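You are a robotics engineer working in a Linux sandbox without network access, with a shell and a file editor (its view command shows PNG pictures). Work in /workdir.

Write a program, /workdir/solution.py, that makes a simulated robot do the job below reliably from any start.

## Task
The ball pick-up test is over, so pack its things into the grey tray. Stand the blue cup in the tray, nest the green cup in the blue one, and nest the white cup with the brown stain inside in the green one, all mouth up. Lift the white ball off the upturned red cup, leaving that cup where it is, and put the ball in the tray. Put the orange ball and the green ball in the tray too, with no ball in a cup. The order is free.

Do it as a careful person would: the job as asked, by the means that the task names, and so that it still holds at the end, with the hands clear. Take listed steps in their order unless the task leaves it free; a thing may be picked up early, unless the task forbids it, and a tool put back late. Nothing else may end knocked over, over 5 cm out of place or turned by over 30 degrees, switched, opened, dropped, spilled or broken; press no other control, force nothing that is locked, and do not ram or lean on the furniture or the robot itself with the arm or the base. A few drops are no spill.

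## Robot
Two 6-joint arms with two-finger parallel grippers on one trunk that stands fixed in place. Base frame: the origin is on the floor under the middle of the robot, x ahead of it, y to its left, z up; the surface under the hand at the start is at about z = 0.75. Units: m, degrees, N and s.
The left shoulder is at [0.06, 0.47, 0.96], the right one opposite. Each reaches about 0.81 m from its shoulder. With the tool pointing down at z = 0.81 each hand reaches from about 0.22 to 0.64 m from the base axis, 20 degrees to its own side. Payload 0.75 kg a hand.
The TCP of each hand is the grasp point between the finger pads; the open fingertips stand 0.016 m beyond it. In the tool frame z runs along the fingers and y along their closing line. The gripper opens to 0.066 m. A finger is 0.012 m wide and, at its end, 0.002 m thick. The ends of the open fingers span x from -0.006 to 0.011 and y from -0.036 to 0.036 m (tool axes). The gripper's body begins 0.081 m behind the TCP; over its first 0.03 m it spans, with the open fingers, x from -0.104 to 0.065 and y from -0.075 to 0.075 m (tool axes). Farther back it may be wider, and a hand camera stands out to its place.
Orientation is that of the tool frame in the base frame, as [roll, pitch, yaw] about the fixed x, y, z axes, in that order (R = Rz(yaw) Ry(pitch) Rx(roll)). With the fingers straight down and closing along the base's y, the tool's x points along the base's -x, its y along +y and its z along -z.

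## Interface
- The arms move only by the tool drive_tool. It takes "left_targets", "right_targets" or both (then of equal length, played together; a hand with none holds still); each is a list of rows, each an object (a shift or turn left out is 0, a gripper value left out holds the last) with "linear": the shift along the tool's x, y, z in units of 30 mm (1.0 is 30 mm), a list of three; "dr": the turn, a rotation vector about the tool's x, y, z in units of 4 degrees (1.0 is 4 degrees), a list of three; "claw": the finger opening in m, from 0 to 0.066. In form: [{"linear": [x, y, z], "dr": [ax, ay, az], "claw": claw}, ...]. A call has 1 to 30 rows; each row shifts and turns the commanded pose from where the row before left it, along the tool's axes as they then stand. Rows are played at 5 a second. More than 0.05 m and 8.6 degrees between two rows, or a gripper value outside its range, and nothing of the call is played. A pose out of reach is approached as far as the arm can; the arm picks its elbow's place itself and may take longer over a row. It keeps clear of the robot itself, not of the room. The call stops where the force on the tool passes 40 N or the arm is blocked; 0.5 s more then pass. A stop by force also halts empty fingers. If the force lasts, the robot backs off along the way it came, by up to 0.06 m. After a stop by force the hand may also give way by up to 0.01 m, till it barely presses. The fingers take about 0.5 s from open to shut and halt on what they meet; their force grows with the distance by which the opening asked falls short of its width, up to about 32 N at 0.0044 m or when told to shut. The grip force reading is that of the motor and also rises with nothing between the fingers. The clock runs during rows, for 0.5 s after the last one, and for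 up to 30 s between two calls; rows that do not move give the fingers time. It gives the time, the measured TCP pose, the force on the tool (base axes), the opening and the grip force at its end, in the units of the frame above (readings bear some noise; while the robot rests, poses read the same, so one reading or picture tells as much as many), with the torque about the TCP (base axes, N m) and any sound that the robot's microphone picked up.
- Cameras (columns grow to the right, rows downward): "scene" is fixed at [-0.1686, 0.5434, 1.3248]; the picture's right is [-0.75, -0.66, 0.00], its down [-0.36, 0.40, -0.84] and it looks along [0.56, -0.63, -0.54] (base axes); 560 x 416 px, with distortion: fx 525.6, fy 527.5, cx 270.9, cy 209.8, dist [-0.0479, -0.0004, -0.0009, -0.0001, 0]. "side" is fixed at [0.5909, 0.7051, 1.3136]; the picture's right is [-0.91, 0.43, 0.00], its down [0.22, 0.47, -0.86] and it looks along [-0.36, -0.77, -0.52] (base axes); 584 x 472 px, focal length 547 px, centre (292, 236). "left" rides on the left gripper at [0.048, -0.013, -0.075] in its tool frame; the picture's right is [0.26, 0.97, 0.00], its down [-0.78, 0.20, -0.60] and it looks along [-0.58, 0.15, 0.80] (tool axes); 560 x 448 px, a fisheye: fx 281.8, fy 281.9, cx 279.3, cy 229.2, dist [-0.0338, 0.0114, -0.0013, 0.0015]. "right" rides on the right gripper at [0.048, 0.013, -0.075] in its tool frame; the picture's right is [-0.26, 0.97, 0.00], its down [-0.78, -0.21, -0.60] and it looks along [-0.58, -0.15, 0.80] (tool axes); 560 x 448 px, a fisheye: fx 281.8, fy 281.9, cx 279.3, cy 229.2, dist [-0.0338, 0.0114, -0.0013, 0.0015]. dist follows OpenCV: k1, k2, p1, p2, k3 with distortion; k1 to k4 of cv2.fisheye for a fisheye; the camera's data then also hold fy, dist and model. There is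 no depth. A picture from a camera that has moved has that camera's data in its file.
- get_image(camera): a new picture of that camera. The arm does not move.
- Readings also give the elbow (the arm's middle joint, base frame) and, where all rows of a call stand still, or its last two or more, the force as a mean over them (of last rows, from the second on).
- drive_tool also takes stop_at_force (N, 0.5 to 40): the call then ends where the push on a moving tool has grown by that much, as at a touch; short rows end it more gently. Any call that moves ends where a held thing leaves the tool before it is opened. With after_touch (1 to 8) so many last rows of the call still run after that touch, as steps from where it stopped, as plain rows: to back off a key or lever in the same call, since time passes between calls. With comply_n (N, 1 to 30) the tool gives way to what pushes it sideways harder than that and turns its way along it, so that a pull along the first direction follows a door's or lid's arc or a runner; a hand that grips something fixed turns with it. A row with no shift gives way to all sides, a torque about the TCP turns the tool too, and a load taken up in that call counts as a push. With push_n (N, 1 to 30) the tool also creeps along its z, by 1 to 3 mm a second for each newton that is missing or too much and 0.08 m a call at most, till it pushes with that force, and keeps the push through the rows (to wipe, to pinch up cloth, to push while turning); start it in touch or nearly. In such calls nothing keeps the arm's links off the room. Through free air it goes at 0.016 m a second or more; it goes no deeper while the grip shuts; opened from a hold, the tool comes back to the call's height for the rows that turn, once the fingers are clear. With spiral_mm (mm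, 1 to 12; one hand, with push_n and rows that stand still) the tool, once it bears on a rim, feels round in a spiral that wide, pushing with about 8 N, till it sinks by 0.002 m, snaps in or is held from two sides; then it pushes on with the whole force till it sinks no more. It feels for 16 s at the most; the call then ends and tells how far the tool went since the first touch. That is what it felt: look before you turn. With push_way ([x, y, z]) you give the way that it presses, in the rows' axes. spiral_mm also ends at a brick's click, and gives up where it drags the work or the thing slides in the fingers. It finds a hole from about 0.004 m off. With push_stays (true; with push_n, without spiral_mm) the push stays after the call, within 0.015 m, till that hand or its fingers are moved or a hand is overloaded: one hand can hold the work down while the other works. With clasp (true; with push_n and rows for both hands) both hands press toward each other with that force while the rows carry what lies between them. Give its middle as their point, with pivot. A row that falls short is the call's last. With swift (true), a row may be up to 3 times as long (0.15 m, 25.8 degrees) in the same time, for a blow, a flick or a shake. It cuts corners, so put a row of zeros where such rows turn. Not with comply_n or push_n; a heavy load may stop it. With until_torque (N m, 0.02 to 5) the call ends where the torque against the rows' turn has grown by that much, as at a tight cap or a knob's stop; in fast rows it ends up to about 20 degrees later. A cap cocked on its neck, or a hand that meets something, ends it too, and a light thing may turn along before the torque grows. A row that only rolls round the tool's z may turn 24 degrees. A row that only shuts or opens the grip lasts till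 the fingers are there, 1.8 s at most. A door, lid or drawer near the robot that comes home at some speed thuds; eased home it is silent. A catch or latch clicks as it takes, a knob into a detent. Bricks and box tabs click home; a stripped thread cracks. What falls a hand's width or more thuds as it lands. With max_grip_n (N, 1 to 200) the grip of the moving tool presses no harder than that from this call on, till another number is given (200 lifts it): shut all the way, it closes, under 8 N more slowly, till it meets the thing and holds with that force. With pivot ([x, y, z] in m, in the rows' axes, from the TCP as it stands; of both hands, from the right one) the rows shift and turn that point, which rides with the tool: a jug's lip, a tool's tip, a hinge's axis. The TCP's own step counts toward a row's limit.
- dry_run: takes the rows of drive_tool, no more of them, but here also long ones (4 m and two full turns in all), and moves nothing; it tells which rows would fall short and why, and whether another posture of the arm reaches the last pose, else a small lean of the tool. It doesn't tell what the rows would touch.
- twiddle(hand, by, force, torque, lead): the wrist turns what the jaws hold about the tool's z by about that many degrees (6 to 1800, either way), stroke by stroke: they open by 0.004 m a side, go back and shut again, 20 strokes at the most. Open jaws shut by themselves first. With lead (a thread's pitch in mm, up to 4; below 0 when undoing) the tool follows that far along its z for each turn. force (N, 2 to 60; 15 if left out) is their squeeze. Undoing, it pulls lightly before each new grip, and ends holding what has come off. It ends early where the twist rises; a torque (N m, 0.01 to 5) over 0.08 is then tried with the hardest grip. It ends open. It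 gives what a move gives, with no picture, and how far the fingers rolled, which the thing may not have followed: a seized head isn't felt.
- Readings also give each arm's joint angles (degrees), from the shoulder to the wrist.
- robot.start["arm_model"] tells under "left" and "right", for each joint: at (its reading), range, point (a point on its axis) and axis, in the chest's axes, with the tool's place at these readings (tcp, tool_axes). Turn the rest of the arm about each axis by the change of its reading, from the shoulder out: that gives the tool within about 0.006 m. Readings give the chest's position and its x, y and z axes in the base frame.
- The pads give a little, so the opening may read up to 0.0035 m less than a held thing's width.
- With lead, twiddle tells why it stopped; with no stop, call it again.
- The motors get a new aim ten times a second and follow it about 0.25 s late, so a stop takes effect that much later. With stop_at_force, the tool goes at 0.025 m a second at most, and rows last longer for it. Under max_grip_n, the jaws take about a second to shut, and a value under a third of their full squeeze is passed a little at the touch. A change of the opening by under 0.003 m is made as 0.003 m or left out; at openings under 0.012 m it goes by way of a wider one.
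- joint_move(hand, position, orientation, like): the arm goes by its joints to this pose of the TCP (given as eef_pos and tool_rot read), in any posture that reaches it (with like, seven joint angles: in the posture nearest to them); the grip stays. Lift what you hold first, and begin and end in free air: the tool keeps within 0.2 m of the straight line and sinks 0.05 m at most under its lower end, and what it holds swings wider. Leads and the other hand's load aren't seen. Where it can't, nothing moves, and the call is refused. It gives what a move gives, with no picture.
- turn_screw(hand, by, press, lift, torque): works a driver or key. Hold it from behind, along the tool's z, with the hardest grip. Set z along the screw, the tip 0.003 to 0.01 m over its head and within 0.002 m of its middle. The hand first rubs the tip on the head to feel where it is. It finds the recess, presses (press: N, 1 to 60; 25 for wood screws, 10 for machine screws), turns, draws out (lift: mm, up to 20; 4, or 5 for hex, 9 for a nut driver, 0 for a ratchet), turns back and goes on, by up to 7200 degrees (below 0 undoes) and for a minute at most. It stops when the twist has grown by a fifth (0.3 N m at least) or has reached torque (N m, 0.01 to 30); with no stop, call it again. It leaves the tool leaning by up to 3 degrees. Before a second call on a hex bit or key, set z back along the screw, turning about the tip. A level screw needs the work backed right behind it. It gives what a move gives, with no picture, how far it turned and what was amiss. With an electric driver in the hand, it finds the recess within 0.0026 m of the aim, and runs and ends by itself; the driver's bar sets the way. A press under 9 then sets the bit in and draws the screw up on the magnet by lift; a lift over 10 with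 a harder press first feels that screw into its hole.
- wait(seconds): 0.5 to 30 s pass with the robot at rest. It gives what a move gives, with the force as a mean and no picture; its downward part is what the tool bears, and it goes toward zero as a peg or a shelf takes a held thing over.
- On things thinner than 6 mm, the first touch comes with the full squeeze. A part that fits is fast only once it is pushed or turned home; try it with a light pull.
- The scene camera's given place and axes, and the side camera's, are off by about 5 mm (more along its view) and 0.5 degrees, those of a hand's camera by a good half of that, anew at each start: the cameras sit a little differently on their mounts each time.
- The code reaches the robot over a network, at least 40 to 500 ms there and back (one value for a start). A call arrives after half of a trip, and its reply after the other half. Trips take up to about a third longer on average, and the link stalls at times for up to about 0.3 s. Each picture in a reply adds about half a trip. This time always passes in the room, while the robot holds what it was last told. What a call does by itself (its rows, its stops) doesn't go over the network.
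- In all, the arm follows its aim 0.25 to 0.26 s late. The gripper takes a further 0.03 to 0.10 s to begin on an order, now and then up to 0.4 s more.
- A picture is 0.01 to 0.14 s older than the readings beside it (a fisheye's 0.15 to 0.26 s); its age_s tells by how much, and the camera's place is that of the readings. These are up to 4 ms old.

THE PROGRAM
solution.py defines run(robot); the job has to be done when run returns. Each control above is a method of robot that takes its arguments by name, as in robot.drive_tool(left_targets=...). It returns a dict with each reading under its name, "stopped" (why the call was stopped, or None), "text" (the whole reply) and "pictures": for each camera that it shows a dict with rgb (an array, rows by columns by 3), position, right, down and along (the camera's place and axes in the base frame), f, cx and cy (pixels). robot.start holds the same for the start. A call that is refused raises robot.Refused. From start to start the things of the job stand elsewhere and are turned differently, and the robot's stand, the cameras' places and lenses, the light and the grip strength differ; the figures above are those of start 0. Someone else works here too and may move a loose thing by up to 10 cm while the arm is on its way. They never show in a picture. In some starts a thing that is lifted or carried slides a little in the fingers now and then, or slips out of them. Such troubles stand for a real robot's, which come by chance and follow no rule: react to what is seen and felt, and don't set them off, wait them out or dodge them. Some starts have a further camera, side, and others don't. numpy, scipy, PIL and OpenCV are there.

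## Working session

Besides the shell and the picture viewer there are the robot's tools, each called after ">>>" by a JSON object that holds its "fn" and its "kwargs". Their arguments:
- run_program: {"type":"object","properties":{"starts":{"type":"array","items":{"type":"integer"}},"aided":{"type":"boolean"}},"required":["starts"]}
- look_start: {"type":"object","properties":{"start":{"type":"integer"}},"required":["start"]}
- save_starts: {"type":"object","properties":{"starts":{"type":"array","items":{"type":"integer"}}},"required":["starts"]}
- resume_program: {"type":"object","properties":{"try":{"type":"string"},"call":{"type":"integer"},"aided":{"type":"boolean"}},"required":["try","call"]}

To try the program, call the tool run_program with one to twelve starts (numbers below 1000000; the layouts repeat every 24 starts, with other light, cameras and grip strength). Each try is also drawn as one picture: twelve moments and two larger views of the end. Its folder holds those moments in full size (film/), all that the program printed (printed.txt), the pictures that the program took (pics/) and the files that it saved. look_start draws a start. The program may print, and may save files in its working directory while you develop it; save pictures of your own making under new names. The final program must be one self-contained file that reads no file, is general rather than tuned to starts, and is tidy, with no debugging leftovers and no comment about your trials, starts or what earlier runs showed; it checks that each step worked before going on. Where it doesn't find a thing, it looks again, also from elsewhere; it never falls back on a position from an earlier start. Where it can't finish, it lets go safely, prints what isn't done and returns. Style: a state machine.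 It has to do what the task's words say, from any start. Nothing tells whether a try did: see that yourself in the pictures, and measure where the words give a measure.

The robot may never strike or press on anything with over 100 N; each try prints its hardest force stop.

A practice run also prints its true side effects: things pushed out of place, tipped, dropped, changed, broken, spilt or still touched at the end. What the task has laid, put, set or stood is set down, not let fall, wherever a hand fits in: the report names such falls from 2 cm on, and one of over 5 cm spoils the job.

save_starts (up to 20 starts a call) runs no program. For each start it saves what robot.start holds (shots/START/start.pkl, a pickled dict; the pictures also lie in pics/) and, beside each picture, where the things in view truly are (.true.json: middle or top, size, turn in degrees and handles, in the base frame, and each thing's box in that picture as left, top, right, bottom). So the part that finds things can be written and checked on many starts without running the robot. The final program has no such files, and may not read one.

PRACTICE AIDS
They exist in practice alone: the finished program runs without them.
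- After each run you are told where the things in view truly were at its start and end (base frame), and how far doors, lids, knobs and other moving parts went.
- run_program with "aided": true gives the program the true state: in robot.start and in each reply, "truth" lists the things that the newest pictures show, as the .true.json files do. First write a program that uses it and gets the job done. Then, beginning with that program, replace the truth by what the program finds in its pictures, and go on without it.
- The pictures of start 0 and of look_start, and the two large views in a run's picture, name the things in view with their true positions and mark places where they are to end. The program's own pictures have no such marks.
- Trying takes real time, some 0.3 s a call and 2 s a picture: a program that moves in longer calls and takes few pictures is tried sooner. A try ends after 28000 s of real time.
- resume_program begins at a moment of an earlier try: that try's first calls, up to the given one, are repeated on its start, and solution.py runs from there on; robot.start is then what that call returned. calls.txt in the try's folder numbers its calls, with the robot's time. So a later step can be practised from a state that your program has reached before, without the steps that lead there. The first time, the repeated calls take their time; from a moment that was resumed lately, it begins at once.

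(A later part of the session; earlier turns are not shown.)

>>> {"fn": "run_program", "kwargs": {"starts": [120000,120002,120004,120006,120008,120010,120012,120014,120016,120018,120020,120022]}}

```text
start 120000: the program ran to its end; ended at 293 s after 148 calls; force stops 0; side effects: none; picture: runs/020_start120000/film.png
truly, at the start (base frame, m): small plastic cup middle [0.425, 0.239, 0.772], turned 115.0 degrees; ball tray top [0.336, -0.028, 0.754], turned 106.0 degrees; small plastic cup middle [0.281, 0.282, 0.772], turned -99.0 degrees; stained plastic cup middle [0.343, 0.163, 0.772], turned -14.0 degrees; table tennis ball middle [0.587, 0.07, 0.816], turned -90.0 degrees; table tennis ball middle [0.524, -0.099, 0.77], turned -85.0 degrees; table tennis ball middle [0.34, -0.174, 0.77], turned 44.0 degrees; ball tray middle [0.336, -0.028, 0.764], turned 106.0 degrees; barrel power plug middle [0.52, 0.297, 0.761], turned -124.0 degrees; barrel power jack middle [0.546, 0.279, 0.76], turned -124.0 degrees; taped wire joint middle [0.541, 0.246, 0.755], turned -104.0 degrees; red spare wire middle [0.58, 0.284, 0.759]; orange extension wire middle [0.584, 0.283, 0.76]; brown extension wire middle [0.585, 0.281, 0.76]; white return wire middle [0.589, 0.177, 0.754]; yellow link wire middle [0.581, 0.156, 0.755]
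truly, at the end (base frame, m): small plastic cup middle [0.325, 0.023, 0.776], turned 57.0 degrees; ball tray top [0.334, -0.028, 0.754], turned 105.0 degrees; small plastic cup middle [0.325, 0.023, 0.783], turned -121.0 degrees; stained plastic cup middle [0.325, 0.023, 0.789], turned -28.0 degrees; table tennis ball middle [0.338, -0.034, 0.774], turned -115.0 degrees; table tennis ball middle [0.364, -0.065, 0.774], turned -161.0 degrees; table tennis ball middle [0.319, -0.079, 0.774], turned 9.0 degrees; ball tray middle [0.334, -0.028, 0.764], turned 105.0 degrees; bench scale tare button middle [0.474, -0.515, 0.769], slid to -0.0 (shut 0.0, open 0.002); battery tester slider middle [0.508, -0.691, 0.779], slid to -0.0 (shut 0.0, open 0.012); cleaning cloth middle [0.3, -0.668, 0.753], its own corners [[0.192, -0.577, 0.756], [0.207, -0.775, 0.754], [0.406, -0.759, 0.753], [0.391, -0.56, 0.753]], 100% lying open; motor power cord middle [0.513, 0.492, 0.758]; battery tester middle [0.53, -0.66, 0.767], turned -90.0 degrees; bench scale middle [0.56, -0.46, 0.759], turned -90.0 degrees; battery middle [0.655, -0.621, 0.757], turned 84.0 degrees; battery middle [0.655, -0.666, 0.757], turned 89.0 degrees
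truly, parts that move: bench scale tare button slides from 0 (shut) to 2 (open) mm: -0 at the start, -0 to -0 on the way, -0 at the end; battery tester slider slides from 0 (shut) to 12 (open) mm: -0 at the start, -0 to -0 on the way, -0 at the end; motor shaft turns from 0 (shut) to 360 (open) degrees: -0 at the start, -0 to -0 on the way, -0 at the end; tool box clasp turns from 0 (shut) to 80 (open) degrees: 0 at the start, 0 to 0 on the way, 0 at the end; tool box handle turns from 0 (shut) to 90 (open) degrees: -0 at the start, -0 to -0 on the way, -0 at the end; tool box lid turns from 0 (shut) to 100 (open) degrees: -0 at the start, -0 to -0 on the way, -0 at the end; bench power switch turns from -10 (shut) to 10 (open) degrees: 10 at the start, 10 to 10 on the way, 10 at the end
Everything is packed.

start 120002: the program ran to its end; ended at 289 s after 145 calls; force stops 0; side effects: none; picture: runs/020_start120002/film.png
truly, at the start (base frame, m): small plastic cup middle [0.305, 0.253, 0.772], turned -51.0 degrees; ball tray top [0.459, 0.052, 0.754], turned -90.0 degrees; small plastic cup middle [0.371, 0.451, 0.772], turned -75.0 degrees; stained plastic cup middle [0.32, 0.144, 0.772], turned -62.0 degrees; table tennis ball middle [0.587, 0.07, 0.816], turned -90.0 degrees; table tennis ball middle [0.42, -0.123, 0.77], turned 20.0 degrees; table tennis ball middle [0.386, -0.235, 0.77], turned -101.0 degrees; ball tray middle [0.459, 0.052, 0.764], turned -90.0 degrees; barrel power plug middle [0.52, 0.297, 0.761], turned -124.0 degrees; small plastic cup middle [0.587, 0.07, 0.774], turned -90.0 degrees; barrel power jack middle [0.546, 0.279, 0.76], turned -124.0 degrees; taped wire joint middle [0.541, 0.246, 0.755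], turned -104.0 degrees; red spare wire middle [0.58, 0.284, 0.759]; orange extension wire middle [0.584, 0.283, 0.76]; brown extension wire middle [0.585, 0.281, 0.76]; motor power cord middle [0.513, 0.492, 0.758]
truly, at the end (base frame, m): small plastic cup middle [0.474, 0.104, 0.776], turned -51.0 degrees; ball tray top [0.459, 0.052, 0.754], turned -90.0 degrees; small plastic cup middle [0.473, 0.104, 0.783], turned -111.0 degrees; stained plastic cup middle [0.473, 0.104, 0.789], turned -51.0 degrees; table tennis ball middle [0.435, 0.072, 0.774], turned -41.0 degrees; table tennis ball middle [0.454, -0.003, 0.774], turned 54.0 degrees; table tennis ball middle [0.476, 0.033, 0.774], turned -85.0 degrees; ball tray middle [0.459, 0.052, 0.764], turned -90.0 degrees; bench scale tare button middle [0.474, -0.515, 0.769], slid to -0.0 (shut 0.0, open 0.002); battery tester slider middle [0.508, -0.691, 0.779], slid to -0.0 (shut 0.0, open 0.012); cleaning cloth middle [0.3, -0.668, 0.753], its own corners [[0.192, -0.577, 0.756], [0.207, -0.775, 0.754], [0.406, -0.759, 0.753], [0.391, -0.56, 0.753]], 100% lying open; bench power switch middle [0.525, 0.7, 0.781], turned to 10.0 degrees (shut -10.0, open 10.0); motor power cord middle [0.513, 0.492, 0.758]; battery tester middle [0.53, -0.66, 0.767], turned -90.0 degrees; bench scale middle [0.56, -0.46, 0.759], turned -90.0 degrees; battery middle [0.655, -0.621, 0.757], turned 84.0 degrees
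truly, parts that move: bench scale tare button slides from 0 (shut) to 2 (open) mm: -0 at the start, -0 to -0 on the way, -0 at the end; battery tester slider slides from 0 (shut) to 12 (open) mm: -0 at the start, -0 to -0 on the way, -0 at the end; motor shaft turns from 0 (shut) to 360 (open) degrees: -0 at the start, -0 to -0 on the way, -0 at the end; bench power switch turns from -10 (shut) to 10 (open) degrees: 10 at the start, 10 to 10 on the way, 10 at the end; tool box clasp turns from 0 (shut) to 80 (open) degrees: 0 at the start, 0 to 0 on the way, 0 at the end; tool box handle turns from 0 (shut) to 90 (open) degrees: -0 at the start, -0 to -0 on the way, -0 at the end
Everything is packed.

start 120004: the program ran to its end; ended at 287 s after 144 calls; force stops 0; side effects: none; picture: runs/020_start120004/film.png
truly, at the start (base frame, m): small plastic cup middle [0.342, 0.165, 0.772], turned 109.0 degrees; ball tray top [0.339, -0.104, 0.754], turned -17.0 degrees; small plastic cup middle [0.415, 0.316, 0.772], turned -67.0 degrees; stained plastic cup middle [0.229, 0.025, 0.772], turned -102.0 degrees; table tennis ball middle [0.587, -0.03, 0.816], turned -90.0 degrees; table tennis ball middle [0.487, -0.128, 0.77], turned 145.0 degrees; table tennis ball middle [0.334, -0.35, 0.77], turned -93.0 degrees; ball tray middle [0.339, -0.104, 0.764], turned -17.0 degrees; barrel power plug middle [0.52, 0.197, 0.761], turned -124.0 degrees; barrel power jack middle [0.546, 0.179, 0.76], turned -124.0 degrees; taped wire joint middle [0.541, 0.146, 0.755], turned -104.0 degrees; red spare wire middle [0.58, 0.184, 0.759]; orange extension wire middle [0.584, 0.183, 0.76]; brown extension wire middle [0.585, 0.181, 0.76]; motor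 power cord middle [0.513, 0.392, 0.758]; white return wire middle [0.589, 0.077, 0.754]
truly, at the end (base frame, m): small plastic cup middle [0.295, -0.065, 0.776], turned 89.0 degrees; ball tray top [0.339, -0.104, 0.754], turned -17.0 degrees; small plastic cup middle [0.295, -0.065, 0.783], turned -113.0 degrees; stained plastic cup middle [0.296, -0.065, 0.789], turned -53.0 degrees; table tennis ball middle [0.307, -0.121, 0.774], turned -57.0 degrees; table tennis ball middle [0.388, -0.116, 0.774], turned 93.0 degrees; table tennis ball middle [0.35, -0.096, 0.774], turned -139.0 degrees; ball tray middle [0.339, -0.104, 0.764], turned -17.0 degrees; bench scale tare button middle [0.474, -0.615, 0.769], slid to -0.0 (shut 0.0, open 0.002); bench scale middle [0.56, -0.56, 0.759], turned -90.0 degrees; motor power cord middle [0.513, 0.392, 0.758]; cleaning cloth middle [0.3, -0.768, 0.753], its own corners [[0.192, -0.677, 0.756], [0.207, -0.875, 0.754], [0.406, -0.859, 0.753], [0.391, -0.66, 0.753]], 100% lying open; battery tester slider middle [0.508, -0.791, 0.779], slid to -0.0 (shut 0.0, open 0.012); battery tester middle [0.53, -0.76, 0.767], turned -90.0 degrees; battery middle [0.655, -0.722, 0.757], turned 84.0 degrees; battery middle [0.655, -0.767, 0.757], turned 89.0 degrees
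truly, parts that move: bench scale tare button slides from 0 (shut) to 2 (open) mm: -0 at the start, -0 to -0 on the way, -0 at the end; battery tester slider slides from 0 (shut) to 12 (open) mm: -0 at the start, -0 to -0 on the way, -0 at the end; bench power switch turns from -10 (shut) to 10 (open) degrees: 10 at the start, 10 to 10 on the way, 10 at the end; tool box clasp turns from 0 (shut) to 80 (open) degrees: 0 at the start, 0 to 0 on the way, 0 at the end; motor shaft turns from 0 (shut) to 360 (open) degrees: -0 at the start, -0 to -0 on the way, -0 at the end
Everything is packed.

start 120006: the program ran to its end; ended at 328 s after 146 calls; force stops 0; side effects: none; picture: runs/020_start120006/film.png
truly, at the start (base frame, m): small plastic cup middle [0.321, 0.123, 0.772], turned 144.0 degrees; ball tray top [0.365, -0.043, 0.754], turned 84.0 degrees; small plastic cup middle [0.36, 0.357, 0.772], turned 54.0 degrees; stained plastic cup middle [0.239, 0.211, 0.772], turned -37.0 degrees; table tennis ball middle [0.537, -0.03, 0.816], turned -90.0 degrees; table tennis ball middle [0.36, -0.252, 0.77], turned 138.0 degrees; table tennis ball middle [0.318, -0.405, 0.77], turned 2.0 degrees; ball tray middle [0.365, -0.043, 0.764], turned 84.0 degrees; barrel power plug middle [0.47, 0.197, 0.761], turned -124.0 degrees; barrel power jack middle [0.496, 0.179, 0.76], turned -124.0 degrees; taped wire joint middle [0.491, 0.146, 0.755], turned -104.0 degrees; red spare wire middle [0.53, 0.184, 0.759]; motor power cord middle [0.463, 0.392, 0.758]; orange extension wire middle [0.534, 0.183, 0.76]; brown extension wire middle [0.535, 0.181, 0.76]; small plastic cup middle [0.537, -0.03, 0.774], turned -90.0 degrees
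truly, at the end (base frame, m): small plastic cup middle [0.386, 0.007, 0.776], turned 142.0 degrees; ball tray top [0.365, -0.043, 0.754], turned 84.0 degrees; small plastic cup middle [0.386, 0.007, 0.783], turned 35.0 degrees; stained plastic cup middle [0.386, 0.007, 0.789], turned -85.0 degrees; table tennis ball middle [0.374, -0.075, 0.774], turned -139.0 degrees; table tennis ball middle [0.347, -0.032, 0.774], turned 86.0 degrees; table tennis ball middle [0.333, -0.087, 0.774], turned -50.0 degrees; ball tray middle [0.365, -0.043, 0.764], turned 84.0 degrees; bench scale tare button middle [0.424, -0.615, 0.769], slid to -0.0 (shut 0.0, open 0.002); bench power switch middle [0.475, 0.6, 0.781], turned to 10.0 degrees (shut -10.0, open 10.0); motor power adapter middle [0.547, 0.594, 0.799], turned -90.0 degrees; bench scale middle [0.51, -0.56, 0.759], turned -90.0 degrees; motor power cord middle [0.463, 0.392, 0.758]; battery tester middle [0.48, -0.76, 0.767], turned -90.0 degrees; computer power adapter middle [0.643, 0.594, 0.799], turned -90.0 degrees; practice circuit board middle [0.49, 0.76, 0.758], turned -84.0 degrees
truly, parts that move: bench scale tare button slides from 0 (shut) to 2 (open) mm: -0 at the start, -0 to -0 on the way, -0 at the end; battery tester slider slides from 0 (shut) to 12 (open) mm: -0 at the start, -0 to -0 on the way, -0 at the end; motor shaft turns from 0 (shut) to 360 (open) degrees: -0 at the start, -0 to -0 on the way, -0 at the end; bench power switch turns from -10 (shut) to 10 (open) degrees: 10 at the start, 10 to 10 on the way, 10 at the end; tool box clasp turns from 0 (shut) to 80 (open) degrees: 0 at the start, 0 to 0 on the way, 0 at the end
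Everything is packed.

start 120008: the program ran to its end; ended at 350 s after 163 calls; force stops 0; side effects: none; picture: runs/020_start120008/film.png
truly, at the start (base frame, m): small plastic cup middle [0.357, 0.212, 0.772], turned -67.0 degrees; ball tray top [0.309, -0.051, 0.754], turned -170.0 degrees; small plastic cup middle [0.291, 0.346, 0.772], turned 110.0 degrees; stained plastic cup middle [0.202, 0.132, 0.772], turned 108.0 degrees; table tennis ball middle [0.587, 0.02, 0.816], turned -90.0 degrees; table tennis ball middle [0.651, -0.25, 0.77], turned 83.0 degrees; table tennis ball middle [0.429, -0.374, 0.77], turned 62.0 degrees; ball tray middle [0.309, -0.051, 0.764], turned -170.0 degrees; bench scale tare button middle [0.474, -0.565, 0.769], slid to -0.0 (shut 0.0, open 0.002); bench scale middle [0.56, -0.51, 0.759], turned -90.0 degrees; barrel power plug middle [0.52, 0.247, 0.761], turned -124.0 degrees; barrel power jack middle [0.546, 0.229, 0.76], turned -124.0 degrees; spare wire connector middle [0.543, 0.211, 0.753], turned -148.0 degrees; taped wire joint middle [0.541, 0.196, 0.755], turned -104.0 degrees; red spare wire middle [0.58, 0.234, 0.759]; orange extension wire middle [0.584, 0.233, 0.76]
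truly, at the end (base frame, m): small plastic cup middle [0.356, -0.023, 0.776], turned -69.0 degrees; ball tray top [0.312, -0.056, 0.754], turned -167.0 degrees; small plastic cup middle [0.356, -0.023, 0.783], turned 81.0 degrees; stained plastic cup middle [0.356, -0.023, 0.789], turned 13.0 degrees; table tennis ball middle [0.274, -0.039, 0.774], turned -135.0 degrees; table tennis ball middle [0.324, -0.072, 0.774], turned 152.0 degrees; table tennis ball middle [0.269, -0.09, 0.774], turned 22.0 degrees; ball tray middle [0.312, -0.056, 0.764], turned -167.0 degrees; bench scale tare button middle [0.474, -0.565, 0.769], slid to -0.0 (shut 0.0, open 0.002); motor power adapter middle [0.597, 0.644, 0.799], turned -90.0 degrees; bench scale middle [0.56, -0.51, 0.759], turned -90.0 degrees; motor power cord middle [0.513, 0.442, 0.758]; battery tester slider middle [0.508, -0.741, 0.779], slid to -0.0 (shut 0.0, open 0.012); cleaning cloth middle [0.3, -0.718, 0.753], its own corners [[0.192, -0.627, 0.756], [0.207, -0.825, 0.754], [0.406, -0.809, 0.753], [0.391, -0.61, 0.753]], 100% lying open; battery tester middle [0.53, -0.71, 0.767], turned -90.0 degrees; computer power adapter middle [0.693, 0.644, 0.799], turned -90.0 degrees
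truly, parts that move: bench scale tare button slides from 0 (shut) to 2 (open) mm: -0 at the start, -0 to -0 on the way, -0 at the end; battery tester slider slides from 0 (shut) to 12 (open) mm: -0 at the start, -0 to -0 on the way, -0 at the end; motor shaft turns from 0 (shut) to 360 (open) degrees: -0 at the start, -0 to -0 on the way, -0 at the end; tool box clasp turns from 0 (shut) to 80 (open) degrees: 0 at the start, 0 to 0 on the way, 0 at the end; tool box handle turns from 0 (shut) to 90 (open) degrees: -0 at the start, -0 to -0 on the way, -0 at the end; tool box lid turns from 0 (shut) to 100 (open) degrees: -0 at the start, -0 to -0 on the way, -0 at the end; second left parts cabinet drawer slides from 0 (shut) to 125 (open) mm: 0 at the start, 0 to 0 on the way, 0 at the end; third left parts cabinet drawer slides from 0 (shut) to 125 (open) mm: 0 at the start, 0 to 0 on the way, 0 at the end
Everything is packed.

start 120010: the program ran to its end; ended at 315 s after 149 calls; force stops 0; side effects: none; picture: runs/020_start120010/film.png
truly, at the start (base frame, m): small plastic cup middle [0.344, 0.297, 0.772], turned 81.0 degrees; ball tray top [0.263, -0.074, 0.754], turned -81.0 degrees; small plastic cup middle [0.248, 0.319, 0.772], turned -116.0 degrees; stained plastic cup middle [0.339, 0.167, 0.772], turned -24.0 degrees; table tennis ball middle [0.537, 0.02, 0.816], turned -90.0 degrees; table tennis ball middle [0.558, -0.27, 0.77], turned -154.0 degrees; table tennis ball middle [0.355, -0.239, 0.77], turned -24.0 degrees; ball tray middle [0.263, -0.074, 0.764], turned -81.0 degrees; barrel power plug middle [0.47, 0.247, 0.761], turned -124.0 degrees; barrel power jack middle [0.496, 0.229, 0.76], turned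 -124.0 degrees; taped wire joint middle [0.491, 0.196, 0.755], turned -104.0 degrees; red spare wire middle [0.53, 0.234, 0.759]; orange extension wire middle [0.534, 0.233, 0.76]; brown extension wire middle [0.535, 0.231, 0.76]; motor power cord middle [0.463, 0.442, 0.758]; small plastic cup middle [0.537, 0.02, 0.774], turned -90.0 degrees
truly, at the end (base frame, m): small plastic cup middle [0.277, -0.02, 0.776], turned 107.0 degrees; ball tray top [0.263, -0.074, 0.754], turned -81.0 degrees; small plastic cup middle [0.277, -0.02, 0.783], turned -147.0 degrees; stained plastic cup middle [0.277, -0.02, 0.789], turned -43.0 degrees; table tennis ball middle [0.297, -0.097, 0.774], turned -117.0 degrees; table tennis ball middle [0.252, -0.113, 0.774], turned 81.0 degrees; table tennis ball middle [0.236, -0.059, 0.774], turned -99.0 degrees; ball tray middle [0.263, -0.074, 0.764], turned -81.0 degrees; bench scale tare button middle [0.424, -0.565, 0.769], slid to -0.0 (shut 0.0, open 0.002); motor power adapter middle [0.547, 0.644, 0.799], turned -90.0 degrees; bench scale middle [0.51, -0.51, 0.759], turned -90.0 degrees; motor power cord middle [0.463, 0.442, 0.758]; battery tester slider middle [0.458, -0.741, 0.779], slid to -0.0 (shut 0.0, open 0.012); battery tester middle [0.48, -0.71, 0.767], turned -90.0 degrees; cleaning cloth middle [0.25, -0.718, 0.753], its own corners [[0.142, -0.627, 0.756], [0.157, -0.825, 0.754], [0.356, -0.809, 0.753], [0.341, -0.61, 0.753]], 100% lying open; computer power adapter middle [0.643, 0.644, 0.799], turned -90.0 degrees
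truly, parts that move: bench scale tare button slides from 0 (shut) to 2 (open) mm: -0 at the start, -0 to -0 on the way, -0 at the end; battery tester slider slides from 0 (shut) to 12 (open) mm: -0 at the start, -0 to -0 on the way, -0 at the end; motor shaft turns from 0 (shut) to 360 (open) degrees: -0 at the start, -0 to -0 on the way, -0 at the end; tool box clasp turns from 0 (shut) to 80 (open) degrees: 0 at the start, 0 to 0 on the way, 0 at the end; tool box handle turns from 0 (shut) to 90 (open) degrees: -0 at the start, -0 to -0 on the way, -0 at the end; tool box lid turns from 0 (shut) to 100 (open) degrees: -0 at the start, -0 to -0 on the way, -0 at the end; second left parts cabinet drawer slides from 0 (shut) to 125 (open) mm: 0 at the start, 0 to 0 on the way, 0 at the end; third left parts cabinet drawer slides from 0 (shut) to 125 (open) mm: 0 at the start, 0 to 0 on the way, 0 at the end
Everything is packed.

start 120012: the program ran to its end; ended at 363 s after 175 calls; force stops 0; side effects: none; picture: runs/020_start120012/film.png
truly, at the start (base frame, m): small plastic cup middle [0.379, 0.028, 0.772], turned -93.0 degrees; ball tray top [0.418, -0.137, 0.754], turned -15.0 degrees; small plastic cup middle [0.407, 0.186, 0.772], turned 28.0 degrees; stained plastic cup middle [0.244, -0.012, 0.772], turned 126.0 degrees; table tennis ball middle [0.587, -0.13, 0.816], turned -90.0 degrees; table tennis ball middle [0.572, -0.322, 0.77], turned -22.0 degrees; table tennis ball middle [0.388, -0.333, 0.77], turned 29.0 degrees; ball tray middle [0.418, -0.137, 0.764], turned -15.0 degrees; barrel power plug middle [0.52, 0.097, 0.761], turned -124.0 degrees; barrel power jack middle [0.546, 0.079, 0.76], turned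 -124.0 degrees; taped wire joint middle [0.541, 0.046, 0.755], turned -104.0 degrees; red spare wire middle [0.58, 0.084, 0.759]; orange extension wire middle [0.584, 0.083, 0.76]; brown extension wire middle [0.585, 0.081, 0.76]; white return wire middle [0.589, -0.023, 0.754]; yellow link wire middle [0.581, -0.044, 0.755]
truly, at the end (base frame, m): small plastic cup middle [0.462, -0.168, 0.776], turned -112.0 degrees; ball tray top [0.418, -0.137, 0.754], turned -15.0 degrees; small plastic cup middle [0.461, -0.168, 0.783], turned -8.0 degrees; stained plastic cup middle [0.461, -0.168, 0.789], turned 143.0 degrees; table tennis ball middle [0.443, -0.119, 0.774], turned -48.0 degrees; table tennis ball middle [0.375, -0.114, 0.774], turned -49.0 degrees; table tennis ball middle [0.38, -0.158, 0.774], turned 83.0 degrees; ball tray middle [0.418, -0.137, 0.764], turned -15.0 degrees; bench power switch middle [0.525, 0.5, 0.781], turned to 10.0 degrees (shut -10.0, open 10.0); motor power adapter middle [0.597, 0.494, 0.799], turned -90.0 degrees; bench scale tare button middle [0.474, -0.715, 0.769], slid to -0.0 (shut 0.0, open 0.002); practice circuit board middle [0.54, 0.66, 0.758], turned -84.0 degrees; bench scale middle [0.56, -0.66, 0.759], turned -90.0 degrees; computer power adapter middle [0.693, 0.494, 0.799], turned -90.0 degrees; soldering iron middle [0.684, 0.745, 0.789], turned -90.0 degrees; motor power cord middle [0.513, 0.292, 0.758]
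truly, parts that move: bench power switch turns from -10 (shut) to 10 (open) degrees: 10 at the start, 10 to 10 on the way, 10 at the end; tool box clasp turns from 0 (shut) to 80 (open) degrees: 0 at the start, 0 to 0 on the way, 0 at the end; tool box handle turns from 0 (shut) to 90 (open) degrees: -0 at the start, -0 to -0 on the way, -0 at the end; tool box lid turns from 0 (shut) to 100 (open) degrees: -0 at the start, -0 to -0 on the way, -0 at the end; bench scale tare button slides from 0 (shut) to 2 (open) mm: -0 at the start, -0 to -0 on the way, -0 at the end
Everything is packed.

start 120014: the program ran to its end; ended at 298 s after 138 calls; force stops 0; side effects: none; picture: runs/020_start120014/film.png
truly, at the start (base frame, m): small plastic cup middle [0.408, 0.194, 0.772], turned -55.0 degrees; ball tray top [0.387, -0.008, 0.754], turned 74.0 degrees; small plastic cup middle [0.25, 0.384, 0.772], turned -82.0 degrees; stained plastic cup middle [0.256, 0.1, 0.772], turned 123.0 degrees; table tennis ball middle [0.587, 0.07, 0.816], turned -90.0 degrees; table tennis ball middle [0.556, -0.159, 0.77], turned 159.0 degrees; table tennis ball middle [0.403, -0.312, 0.77], turned -176.0 degrees; ball tray middle [0.387, -0.008, 0.764], turned 74.0 degrees; barrel power plug middle [0.52, 0.297, 0.761], turned -124.0 degrees; taped wire joint middle [0.541, 0.246, 0.755], turned -104.0 degrees; small plastic cup middle [0.587, 0.07, 0.774], turned -90.0 degrees; barrel power jack middle [0.546, 0.279, 0.76], turned -124.0 degrees; red spare wire middle [0.58, 0.284, 0.759]; yellow link wire middle [0.581, 0.156, 0.755]; orange extension wire middle [0.584, 0.283, 0.76]; brown extension wire middle [0.585, 0.281, 0.76]
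truly, at the end (base frame, m): small plastic cup middle [0.418, 0.036, 0.776], turned -82.0 degrees; ball tray top [0.387, -0.008, 0.754], turned 74.0 degrees; small plastic cup middle [0.418, 0.036, 0.783], turned -125.0 degrees; stained plastic cup middle [0.418, 0.036, 0.789], turned 73.0 degrees; table tennis ball middle [0.373, 0.006, 0.774], turned -51.0 degrees; table tennis ball middle [0.394, -0.042, 0.774], turned 105.0 degrees; table tennis ball middle [0.347, -0.047, 0.774], turned 92.0 degrees; ball tray middle [0.387, -0.008, 0.764], turned 74.0 degrees; bench scale tare button middle [0.474, -0.515, 0.769], slid to -0.0 (shut 0.0, open 0.002); battery tester slider middle [0.508, -0.691, 0.779], slid to -0.0 (shut 0.0, open 0.012); cleaning cloth middle [0.3, -0.668, 0.753], its own corners [[0.192, -0.577, 0.756], [0.207, -0.775, 0.754], [0.406, -0.759, 0.753], [0.391, -0.56, 0.753]], 100% lying open; motor power cord middle [0.513, 0.492, 0.758]; bench power switch middle [0.525, 0.7, 0.781], turned to 10.0 degrees (shut -10.0, open 10.0); battery tester middle [0.53, -0.66, 0.767], turned -90.0 degrees; motor power adapter middle [0.597, 0.694, 0.799], turned -90.0 degrees; bench scale middle [0.56, -0.46, 0.759], turned -90.0 degrees
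truly, parts that move: bench scale tare button slides from 0 (shut) to 2 (open) mm: -0 at the start, -0 to -0 on the way, -0 at the end; battery tester slider slides from 0 (shut) to 12 (open) mm: -0 at the start, -0 to -0 on the way, -0 at the end; motor shaft turns from 0 (shut) to 360 (open) degrees: -0 at the start, -0 to -0 on the way, -0 at the end; bench power switch turns from -10 (shut) to 10 (open) degrees: 10 at the start, 10 to 10 on the way, 10 at the end; tool box clasp turns from 0 (shut) to 80 (open) degrees: 0 at the start, 0 to 0 on the way, 0 at the end; tool box handle turns from 0 (shut) to 90 (open) degrees: -0 at the start, -0 to -0 on the way, -0 at the end; tool box lid turns from 0 (shut) to 100 (open) degrees: -0 at the start, -0 to -0 on the way, -0 at the end
Everything is packed.

start 120016: the program ran to its end; ended at 289 s after 143 calls; force stops 0; side effects: none; picture: runs/020_start120016/film.png
truly, at the start (base frame, m): small plastic cup middle [0.334, 0.154, 0.772], turned 168.0 degrees; ball tray top [0.39, 0.02, 0.754], turned -90.0 degrees; small plastic cup middle [0.281, 0.376, 0.772], turned 36.0 degrees; stained plastic cup middle [0.252, 0.213, 0.772], turned -8.0 degrees; table tennis ball middle [0.537, 0.07, 0.816], turned -90.0 degrees; table tennis ball middle [0.408, -0.104, 0.77], turned 76.0 degrees; table tennis ball middle [0.317, -0.12, 0.77], turned 81.0 degrees; ball tray middle [0.39, 0.02, 0.764], turned -90.0 degrees; barrel power plug middle [0.47, 0.297, 0.761], turned -124.0 degrees; barrel power jack middle [0.496, 0.279, 0.76], turned -124.0 degrees; red spare wire middle [0.53, 0.284, 0.759]; orange extension wire middle [0.534, 0.283, 0.76]; brown extension wire middle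 [0.535, 0.281, 0.76]; taped wire joint middle [0.491, 0.246, 0.755], turned -104.0 degrees; motor power cord middle [0.463, 0.492, 0.758]; small plastic cup middle [0.537, 0.07, 0.774], turned -90.0 degrees
truly, at the end (base frame, m): small plastic cup middle [0.412, 0.072, 0.776], turned 170.0 degrees; ball tray top [0.39, 0.02, 0.754], turned -90.0 degrees; small plastic cup middle [0.412, 0.072, 0.783], turned 13.0 degrees; stained plastic cup middle [0.412, 0.072, 0.789], turned -48.0 degrees; table tennis ball middle [0.367, 0.048, 0.774], turned -59.0 degrees; table tennis ball middle [0.378, -0.031, 0.774], turned 98.0 degrees; table tennis ball middle [0.408, 0.001, 0.774], turned 66.0 degrees; ball tray middle [0.39, 0.02, 0.764], turned -90.0 degrees; bench scale tare button middle [0.424, -0.515, 0.769], slid to -0.0 (shut 0.0, open 0.002); battery tester slider middle [0.458, -0.691, 0.779], slid to -0.0 (shut 0.0, open 0.012); motor power cord middle [0.463, 0.492, 0.758]; battery tester middle [0.48, -0.66, 0.767], turned -90.0 degrees; bench scale middle [0.51, -0.46, 0.759], turned -90.0 degrees; cleaning cloth middle [0.25, -0.668, 0.753], its own corners [[0.142, -0.577, 0.756], [0.157, -0.775, 0.754], [0.356, -0.759, 0.753], [0.341, -0.56, 0.753]], 100% lying open; battery middle [0.605, -0.622, 0.757], turned 84.0 degrees; battery middle [0.605, -0.667, 0.757], turned 89.0 degrees
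truly, parts that move: bench scale tare button slides from 0 (shut) to 2 (open) mm: -0 at the start, -0 to -0 on the way, -0 at the end; battery tester slider slides from 0 (shut) to 12 (open) mm: -0 at the start, -0 to -0 on the way, -0 at the end; motor shaft turns from 0 (shut) to 360 (open) degrees: -0 at the start, -0 to -0 on the way, -0 at the end; tool box clasp turns from 0 (shut) to 80 (open) degrees: 0 at the start, 0 to 0 on the way, 0 at the end; bench power switch turns from -10 (shut) to 10 (open) degrees: 10 at the start, 10 to 10 on the way, 10 at the end
Everything is packed.

start 120018: the program ran to its end; ended at 381 s after 167 calls; force stops 0; side effects: none; picture: runs/020_start120018/film.png
truly, at the start (base frame, m): small plastic cup middle [0.449, 0.007, 0.772], turned 55.0 degrees; ball tray top [0.477, -0.157, 0.754], turned -106.0 degrees; small plastic cup middle [0.385, 0.283, 0.772], turned 31.0 degrees; stained plastic cup middle [0.238, -0.039, 0.772], turned -176.0 degrees; table tennis ball middle [0.637, -0.08, 0.816], turned -90.0 degrees; table tennis ball middle [0.609, -0.269, 0.77], turned 80.0 degrees; table tennis ball middle [0.402, -0.471, 0.77], turned -98.0 degrees; ball tray middle [0.477, -0.157, 0.764], turned -106.0 degrees; barrel power plug middle [0.57, 0.147, 0.761], turned -124.0 degrees; barrel power jack middle [0.596, 0.129, 0.76], turned -124.0 degrees; taped wire joint middle [0.591, 0.096, 0.755], turned -104.0 degrees; red spare wire middle [0.63, 0.134, 0.759]; orange extension wire middle [0.634, 0.133, 0.76]; brown extension wire middle [0.635, 0.131, 0.76]; motor power cord middle [0.563, 0.342, 0.758]; white return wire middle [0.639, 0.027, 0.754]
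truly, at the end (base frame, m): small plastic cup middle [0.481, -0.212, 0.776], turned 35.0 degrees; ball tray top [0.477, -0.157, 0.754], turned -106.0 degrees; small plastic cup middle [0.481, -0.212, 0.783], turned -24.0 degrees; stained plastic cup middle [0.481, -0.212, 0.789], turned -154.0 degrees; table tennis ball middle [0.512, -0.131, 0.774], turned -129.0 degrees; table tennis ball middle [0.458, -0.159, 0.774], turned 23.0 degrees; table tennis ball middle [0.47, -0.111, 0.774], turned 22.0 degrees; ball tray middle [0.477, -0.157, 0.764], turned -106.0 degrees; bench scale tare button middle [0.524, -0.665, 0.769], slid to -0.0 (shut 0.0, open 0.002); bench power switch middle [0.575, 0.55, 0.781], turned to 10.0 degrees (shut -10.0, open 10.0); motor power adapter middle [0.647, 0.544, 0.799], turned -90.0 degrees; bench scale middle [0.61, -0.61, 0.759], turned -90.0 degrees; cleaning cloth middle [0.35, -0.818, 0.753], its own corners [[0.242, -0.727, 0.756], [0.257, -0.925, 0.754], [0.456, -0.909, 0.753], [0.441, -0.71, 0.753]], 100% lying open; motor power cord middle [0.563, 0.342, 0.758]; battery tester slider middle [0.558, -0.841, 0.779], slid to -0.0 (shut 0.0, open 0.012); battery tester middle [0.58, -0.81, 0.767], turned -90.0 degrees
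truly, parts that move: bench power switch turns from -10 (shut) to 10 (open) degrees: 10 at the start, 10 to 10 on the way, 10 at the end; tool box clasp turns from 0 (shut) to 80 (open) degrees: 0 at the start, 0 to 0 on the way, 0 at the end; bench scale tare button slides from 0 (shut) to 2 (open) mm: -0 at the start, -0 to -0 on the way, -0 at the end; battery tester slider slides from 0 (shut) to 12 (open) mm: -0 at the start, -0 to -0 on the way, -0 at the end; motor shaft turns from 0 (shut) to 360 (open) degrees: -0 at the start, -0 to -0 on the way, -0 at the end; tool box handle turns from 0 (shut) to 90 (open) degrees: -0 at the start, -0 to -0 on the way, -0 at the end; tool box lid turns from 0 (shut) to 100 (open) degrees: -0 at the start, -0 to -0 on the way, -0 at the end
Everything is packed.

start 120020: the program ran to its end; ended at 367 s after 154 calls; force stops 0; side effects: none; picture: runs/020_start120020/film.png
truly, at the start (base frame, m): small plastic cup middle [0.356, 0.246, 0.772], turned 93.0 degrees; ball tray top [0.34, -0.058, 0.754], turned -152.0 degrees; small plastic cup middle [0.357, 0.38, 0.772], turned -126.0 degrees; stained plastic cup middle [0.269, 0.121, 0.772], turned 75.0 degrees; table tennis ball middle [0.587, 0.07, 0.816], turned -90.0 degrees; table tennis ball middle [0.489, -0.015, 0.77], turned 49.0 degrees; table tennis ball middle [0.385, -0.272, 0.77], turned 128.0 degrees; ball tray middle [0.34, -0.058, 0.764], turned -152.0 degrees; barrel power plug middle [0.52, 0.297, 0.761], turned -124.0 degrees; barrel power jack middle [0.546, 0.279, 0.76], turned -124.0 degrees; taped wire joint middle [0.541, 0.246, 0.755], turned -104.0 degrees; red spare wire middle [0.58, 0.284, 0.759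]; orange extension wire middle [0.584, 0.283, 0.76]; brown extension wire middle [0.585, 0.281, 0.76]; small plastic cup middle [0.587, 0.07, 0.774], turned -90.0 degrees; white return wire middle [0.589, 0.177, 0.754]
truly, at the end (base frame, m): small plastic cup middle [0.361, -0.013, 0.776], turned 118.0 degrees; ball tray top [0.341, -0.057, 0.754], turned -152.0 degrees; small plastic cup middle [0.361, -0.013, 0.783], turned -160.0 degrees; stained plastic cup middle [0.361, -0.013, 0.79], turned 16.0 degrees; table tennis ball middle [0.342, -0.072, 0.774], turned -146.0 degrees; table tennis ball middle [0.294, -0.072, 0.774], turned 1.0 degrees; table tennis ball middle [0.397, -0.058, 0.774], turned -2.0 degrees; ball tray middle [0.341, -0.057, 0.764], turned -152.0 degrees; bench scale tare button middle [0.474, -0.515, 0.769], slid to -0.0 (shut 0.0, open 0.002); battery tester slider middle [0.508, -0.691, 0.779], slid to -0.0 (shut 0.0, open 0.012); cleaning cloth middle [0.3, -0.668, 0.753], its own corners [[0.192, -0.577, 0.756], [0.207, -0.775, 0.754], [0.406, -0.759, 0.753], [0.391, -0.56, 0.753]], 100% lying open; bench power switch middle [0.525, 0.7, 0.781], turned to 10.0 degrees (shut -10.0, open 10.0); motor power cord middle [0.513, 0.492, 0.758]; battery tester middle [0.53, -0.66, 0.767], turned -90.0 degrees; motor power adapter middle [0.597, 0.694, 0.799], turned -90.0 degrees; bench scale middle [0.56, -0.46, 0.759], turned -90.0 degrees
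truly, parts that move: bench scale tare button slides from 0 (shut) to 2 (open) mm: -0 at the start, -0 to -0 on the way, -0 at the end; battery tester slider slides from 0 (shut) to 12 (open) mm: -0 at the start, -0 to -0 on the way, -0 at the end; motor shaft turns from 0 (shut) to 360 (open) degrees: -0 at the start, -0 to -0 on the way, -0 at the end; bench power switch turns from -10 (shut) to 10 (open) degrees: 10 at the start, 10 to 10 on the way, 10 at the end; tool box clasp turns from 0 (shut) to 80 (open) degrees: 0 at the start, 0 to 0 on the way, 0 at the end
Everything is packed.

start 120022: the program ran to its end; ended at 488 s after 196 calls; force stops 0; side effects: none; picture: runs/020_start120022/film.png
truly, at the start (base frame, m): small plastic cup middle [0.342, 0.052, 0.772], turned 104.0 degrees; ball tray top [0.277, -0.141, 0.754], turned -99.0 degrees; small plastic cup middle [0.219, 0.287, 0.772], turned 54.0 degrees; stained plastic cup middle [0.245, 0.154, 0.772], turned -87.0 degrees; table tennis ball middle [0.537, -0.03, 0.816], turned -90.0 degrees; table tennis ball middle [0.594, -0.189, 0.77], turned -162.0 degrees; table tennis ball middle [0.357, -0.363, 0.77], turned 99.0 degrees; ball tray middle [0.277, -0.141, 0.764], turned -99.0 degrees; small plastic cup middle [0.537, -0.03, 0.774], turned -90.0 degrees; barrel power plug middle [0.47, 0.197, 0.761], turned -124.0 degrees; barrel power jack middle [0.496, 0.179, 0.76], turned -124.0 degrees; taped wire joint middle [0.491, 0.146, 0.755], turned -104.0 degrees; spare wire connector middle [0.493, 0.161, 0.753], turned -148.0 degrees; red spare wire middle [0.53, 0.184, 0.759]; orange extension wire middle [0.534, 0.183, 0.76]; brown extension wire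 middle [0.535, 0.181, 0.76]
truly, at the end (base frame, m): small plastic cup middle [0.289, -0.196, 0.776], turned 78.0 degrees; ball tray top [0.277, -0.141, 0.754], turned -99.0 degrees; small plastic cup middle [0.289, -0.196, 0.783], turned -7.0 degrees; stained plastic cup middle [0.289, -0.196, 0.789], turned -157.0 degrees; table tennis ball middle [0.3, -0.112, 0.774], turned -133.0 degrees; table tennis ball middle [0.251, -0.145, 0.774], turned 125.0 degrees; table tennis ball middle [0.265, -0.091, 0.774], turned 142.0 degrees; ball tray middle [0.277, -0.141, 0.764], turned -99.0 degrees; bench scale tare button middle [0.424, -0.615, 0.769], slid to -0.0 (shut 0.0, open 0.002); bench scale middle [0.51, -0.56, 0.759], turned -90.0 degrees; motor power cord middle [0.463, 0.392, 0.758]; battery tester slider middle [0.458, -0.791, 0.779], slid to -0.0 (shut 0.0, open 0.012); battery tester middle [0.48, -0.76, 0.767], turned -90.0 degrees; cleaning cloth middle [0.25, -0.768, 0.753], its own corners [[0.142, -0.677, 0.756], [0.157, -0.875, 0.754], [0.356, -0.859, 0.753], [0.341, -0.66, 0.753]], 100% lying open; computer power cord middle [0.636, 0.445, 0.762]; battery middle [0.605, -0.722, 0.757], turned 84.0 degrees
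truly, parts that move: bench power switch turns from -10 (shut) to 10 (open) degrees: 10 at the start, 10 to 10 on the way, 10 at the end; bench scale tare button slides from 0 (shut) to 2 (open) mm: -0 at the start, -0 to -0 on the way, -0 at the end; battery tester slider slides from 0 (shut) to 12 (open) mm: -0 at the start, -0 to -0 on the way, -0 at the end; motor shaft turns from 0 (shut) to 360 (open) degrees: -0 at the start, -0 to -0 on the way, -0 at the end; tool box clasp turns from 0 (shut) to 80 (open) degrees: 0 at the start, 0 to 0 on the way, 0 at the end; tool box handle turns from 0 (shut) to 90 (open) degrees: -0 at the start, -0 to -0 on the way, -0 at the end; tool box lid turns from 0 (shut) to 100 (open) degrees: -0 at the start, -0 to -0 on the way, -0 at the end
Everything is packed.
```

```bash
cd /workdir && ls -la solution.py && wc -l solution.py && md5sum solution.py && ls runs | tail -14 && grep -nE "open\(|imread|np\.load|pickle|truth|imwrite|\.save" solution.py | head
```

```text
-rw-r--r-- 1 agent agent 76395 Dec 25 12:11 solution.py
1601 solution.py
28b022e2d3b3e1d6dcfcd97e13ea2df4  solution.py
019_start3071
019_start3090
020_start120000
020_start120002
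020_start120004
020_start120006
020_start120008
020_start120010
020_start120012
020_start120014
020_start120016
020_start120018
020_start120020
020_start120022
```

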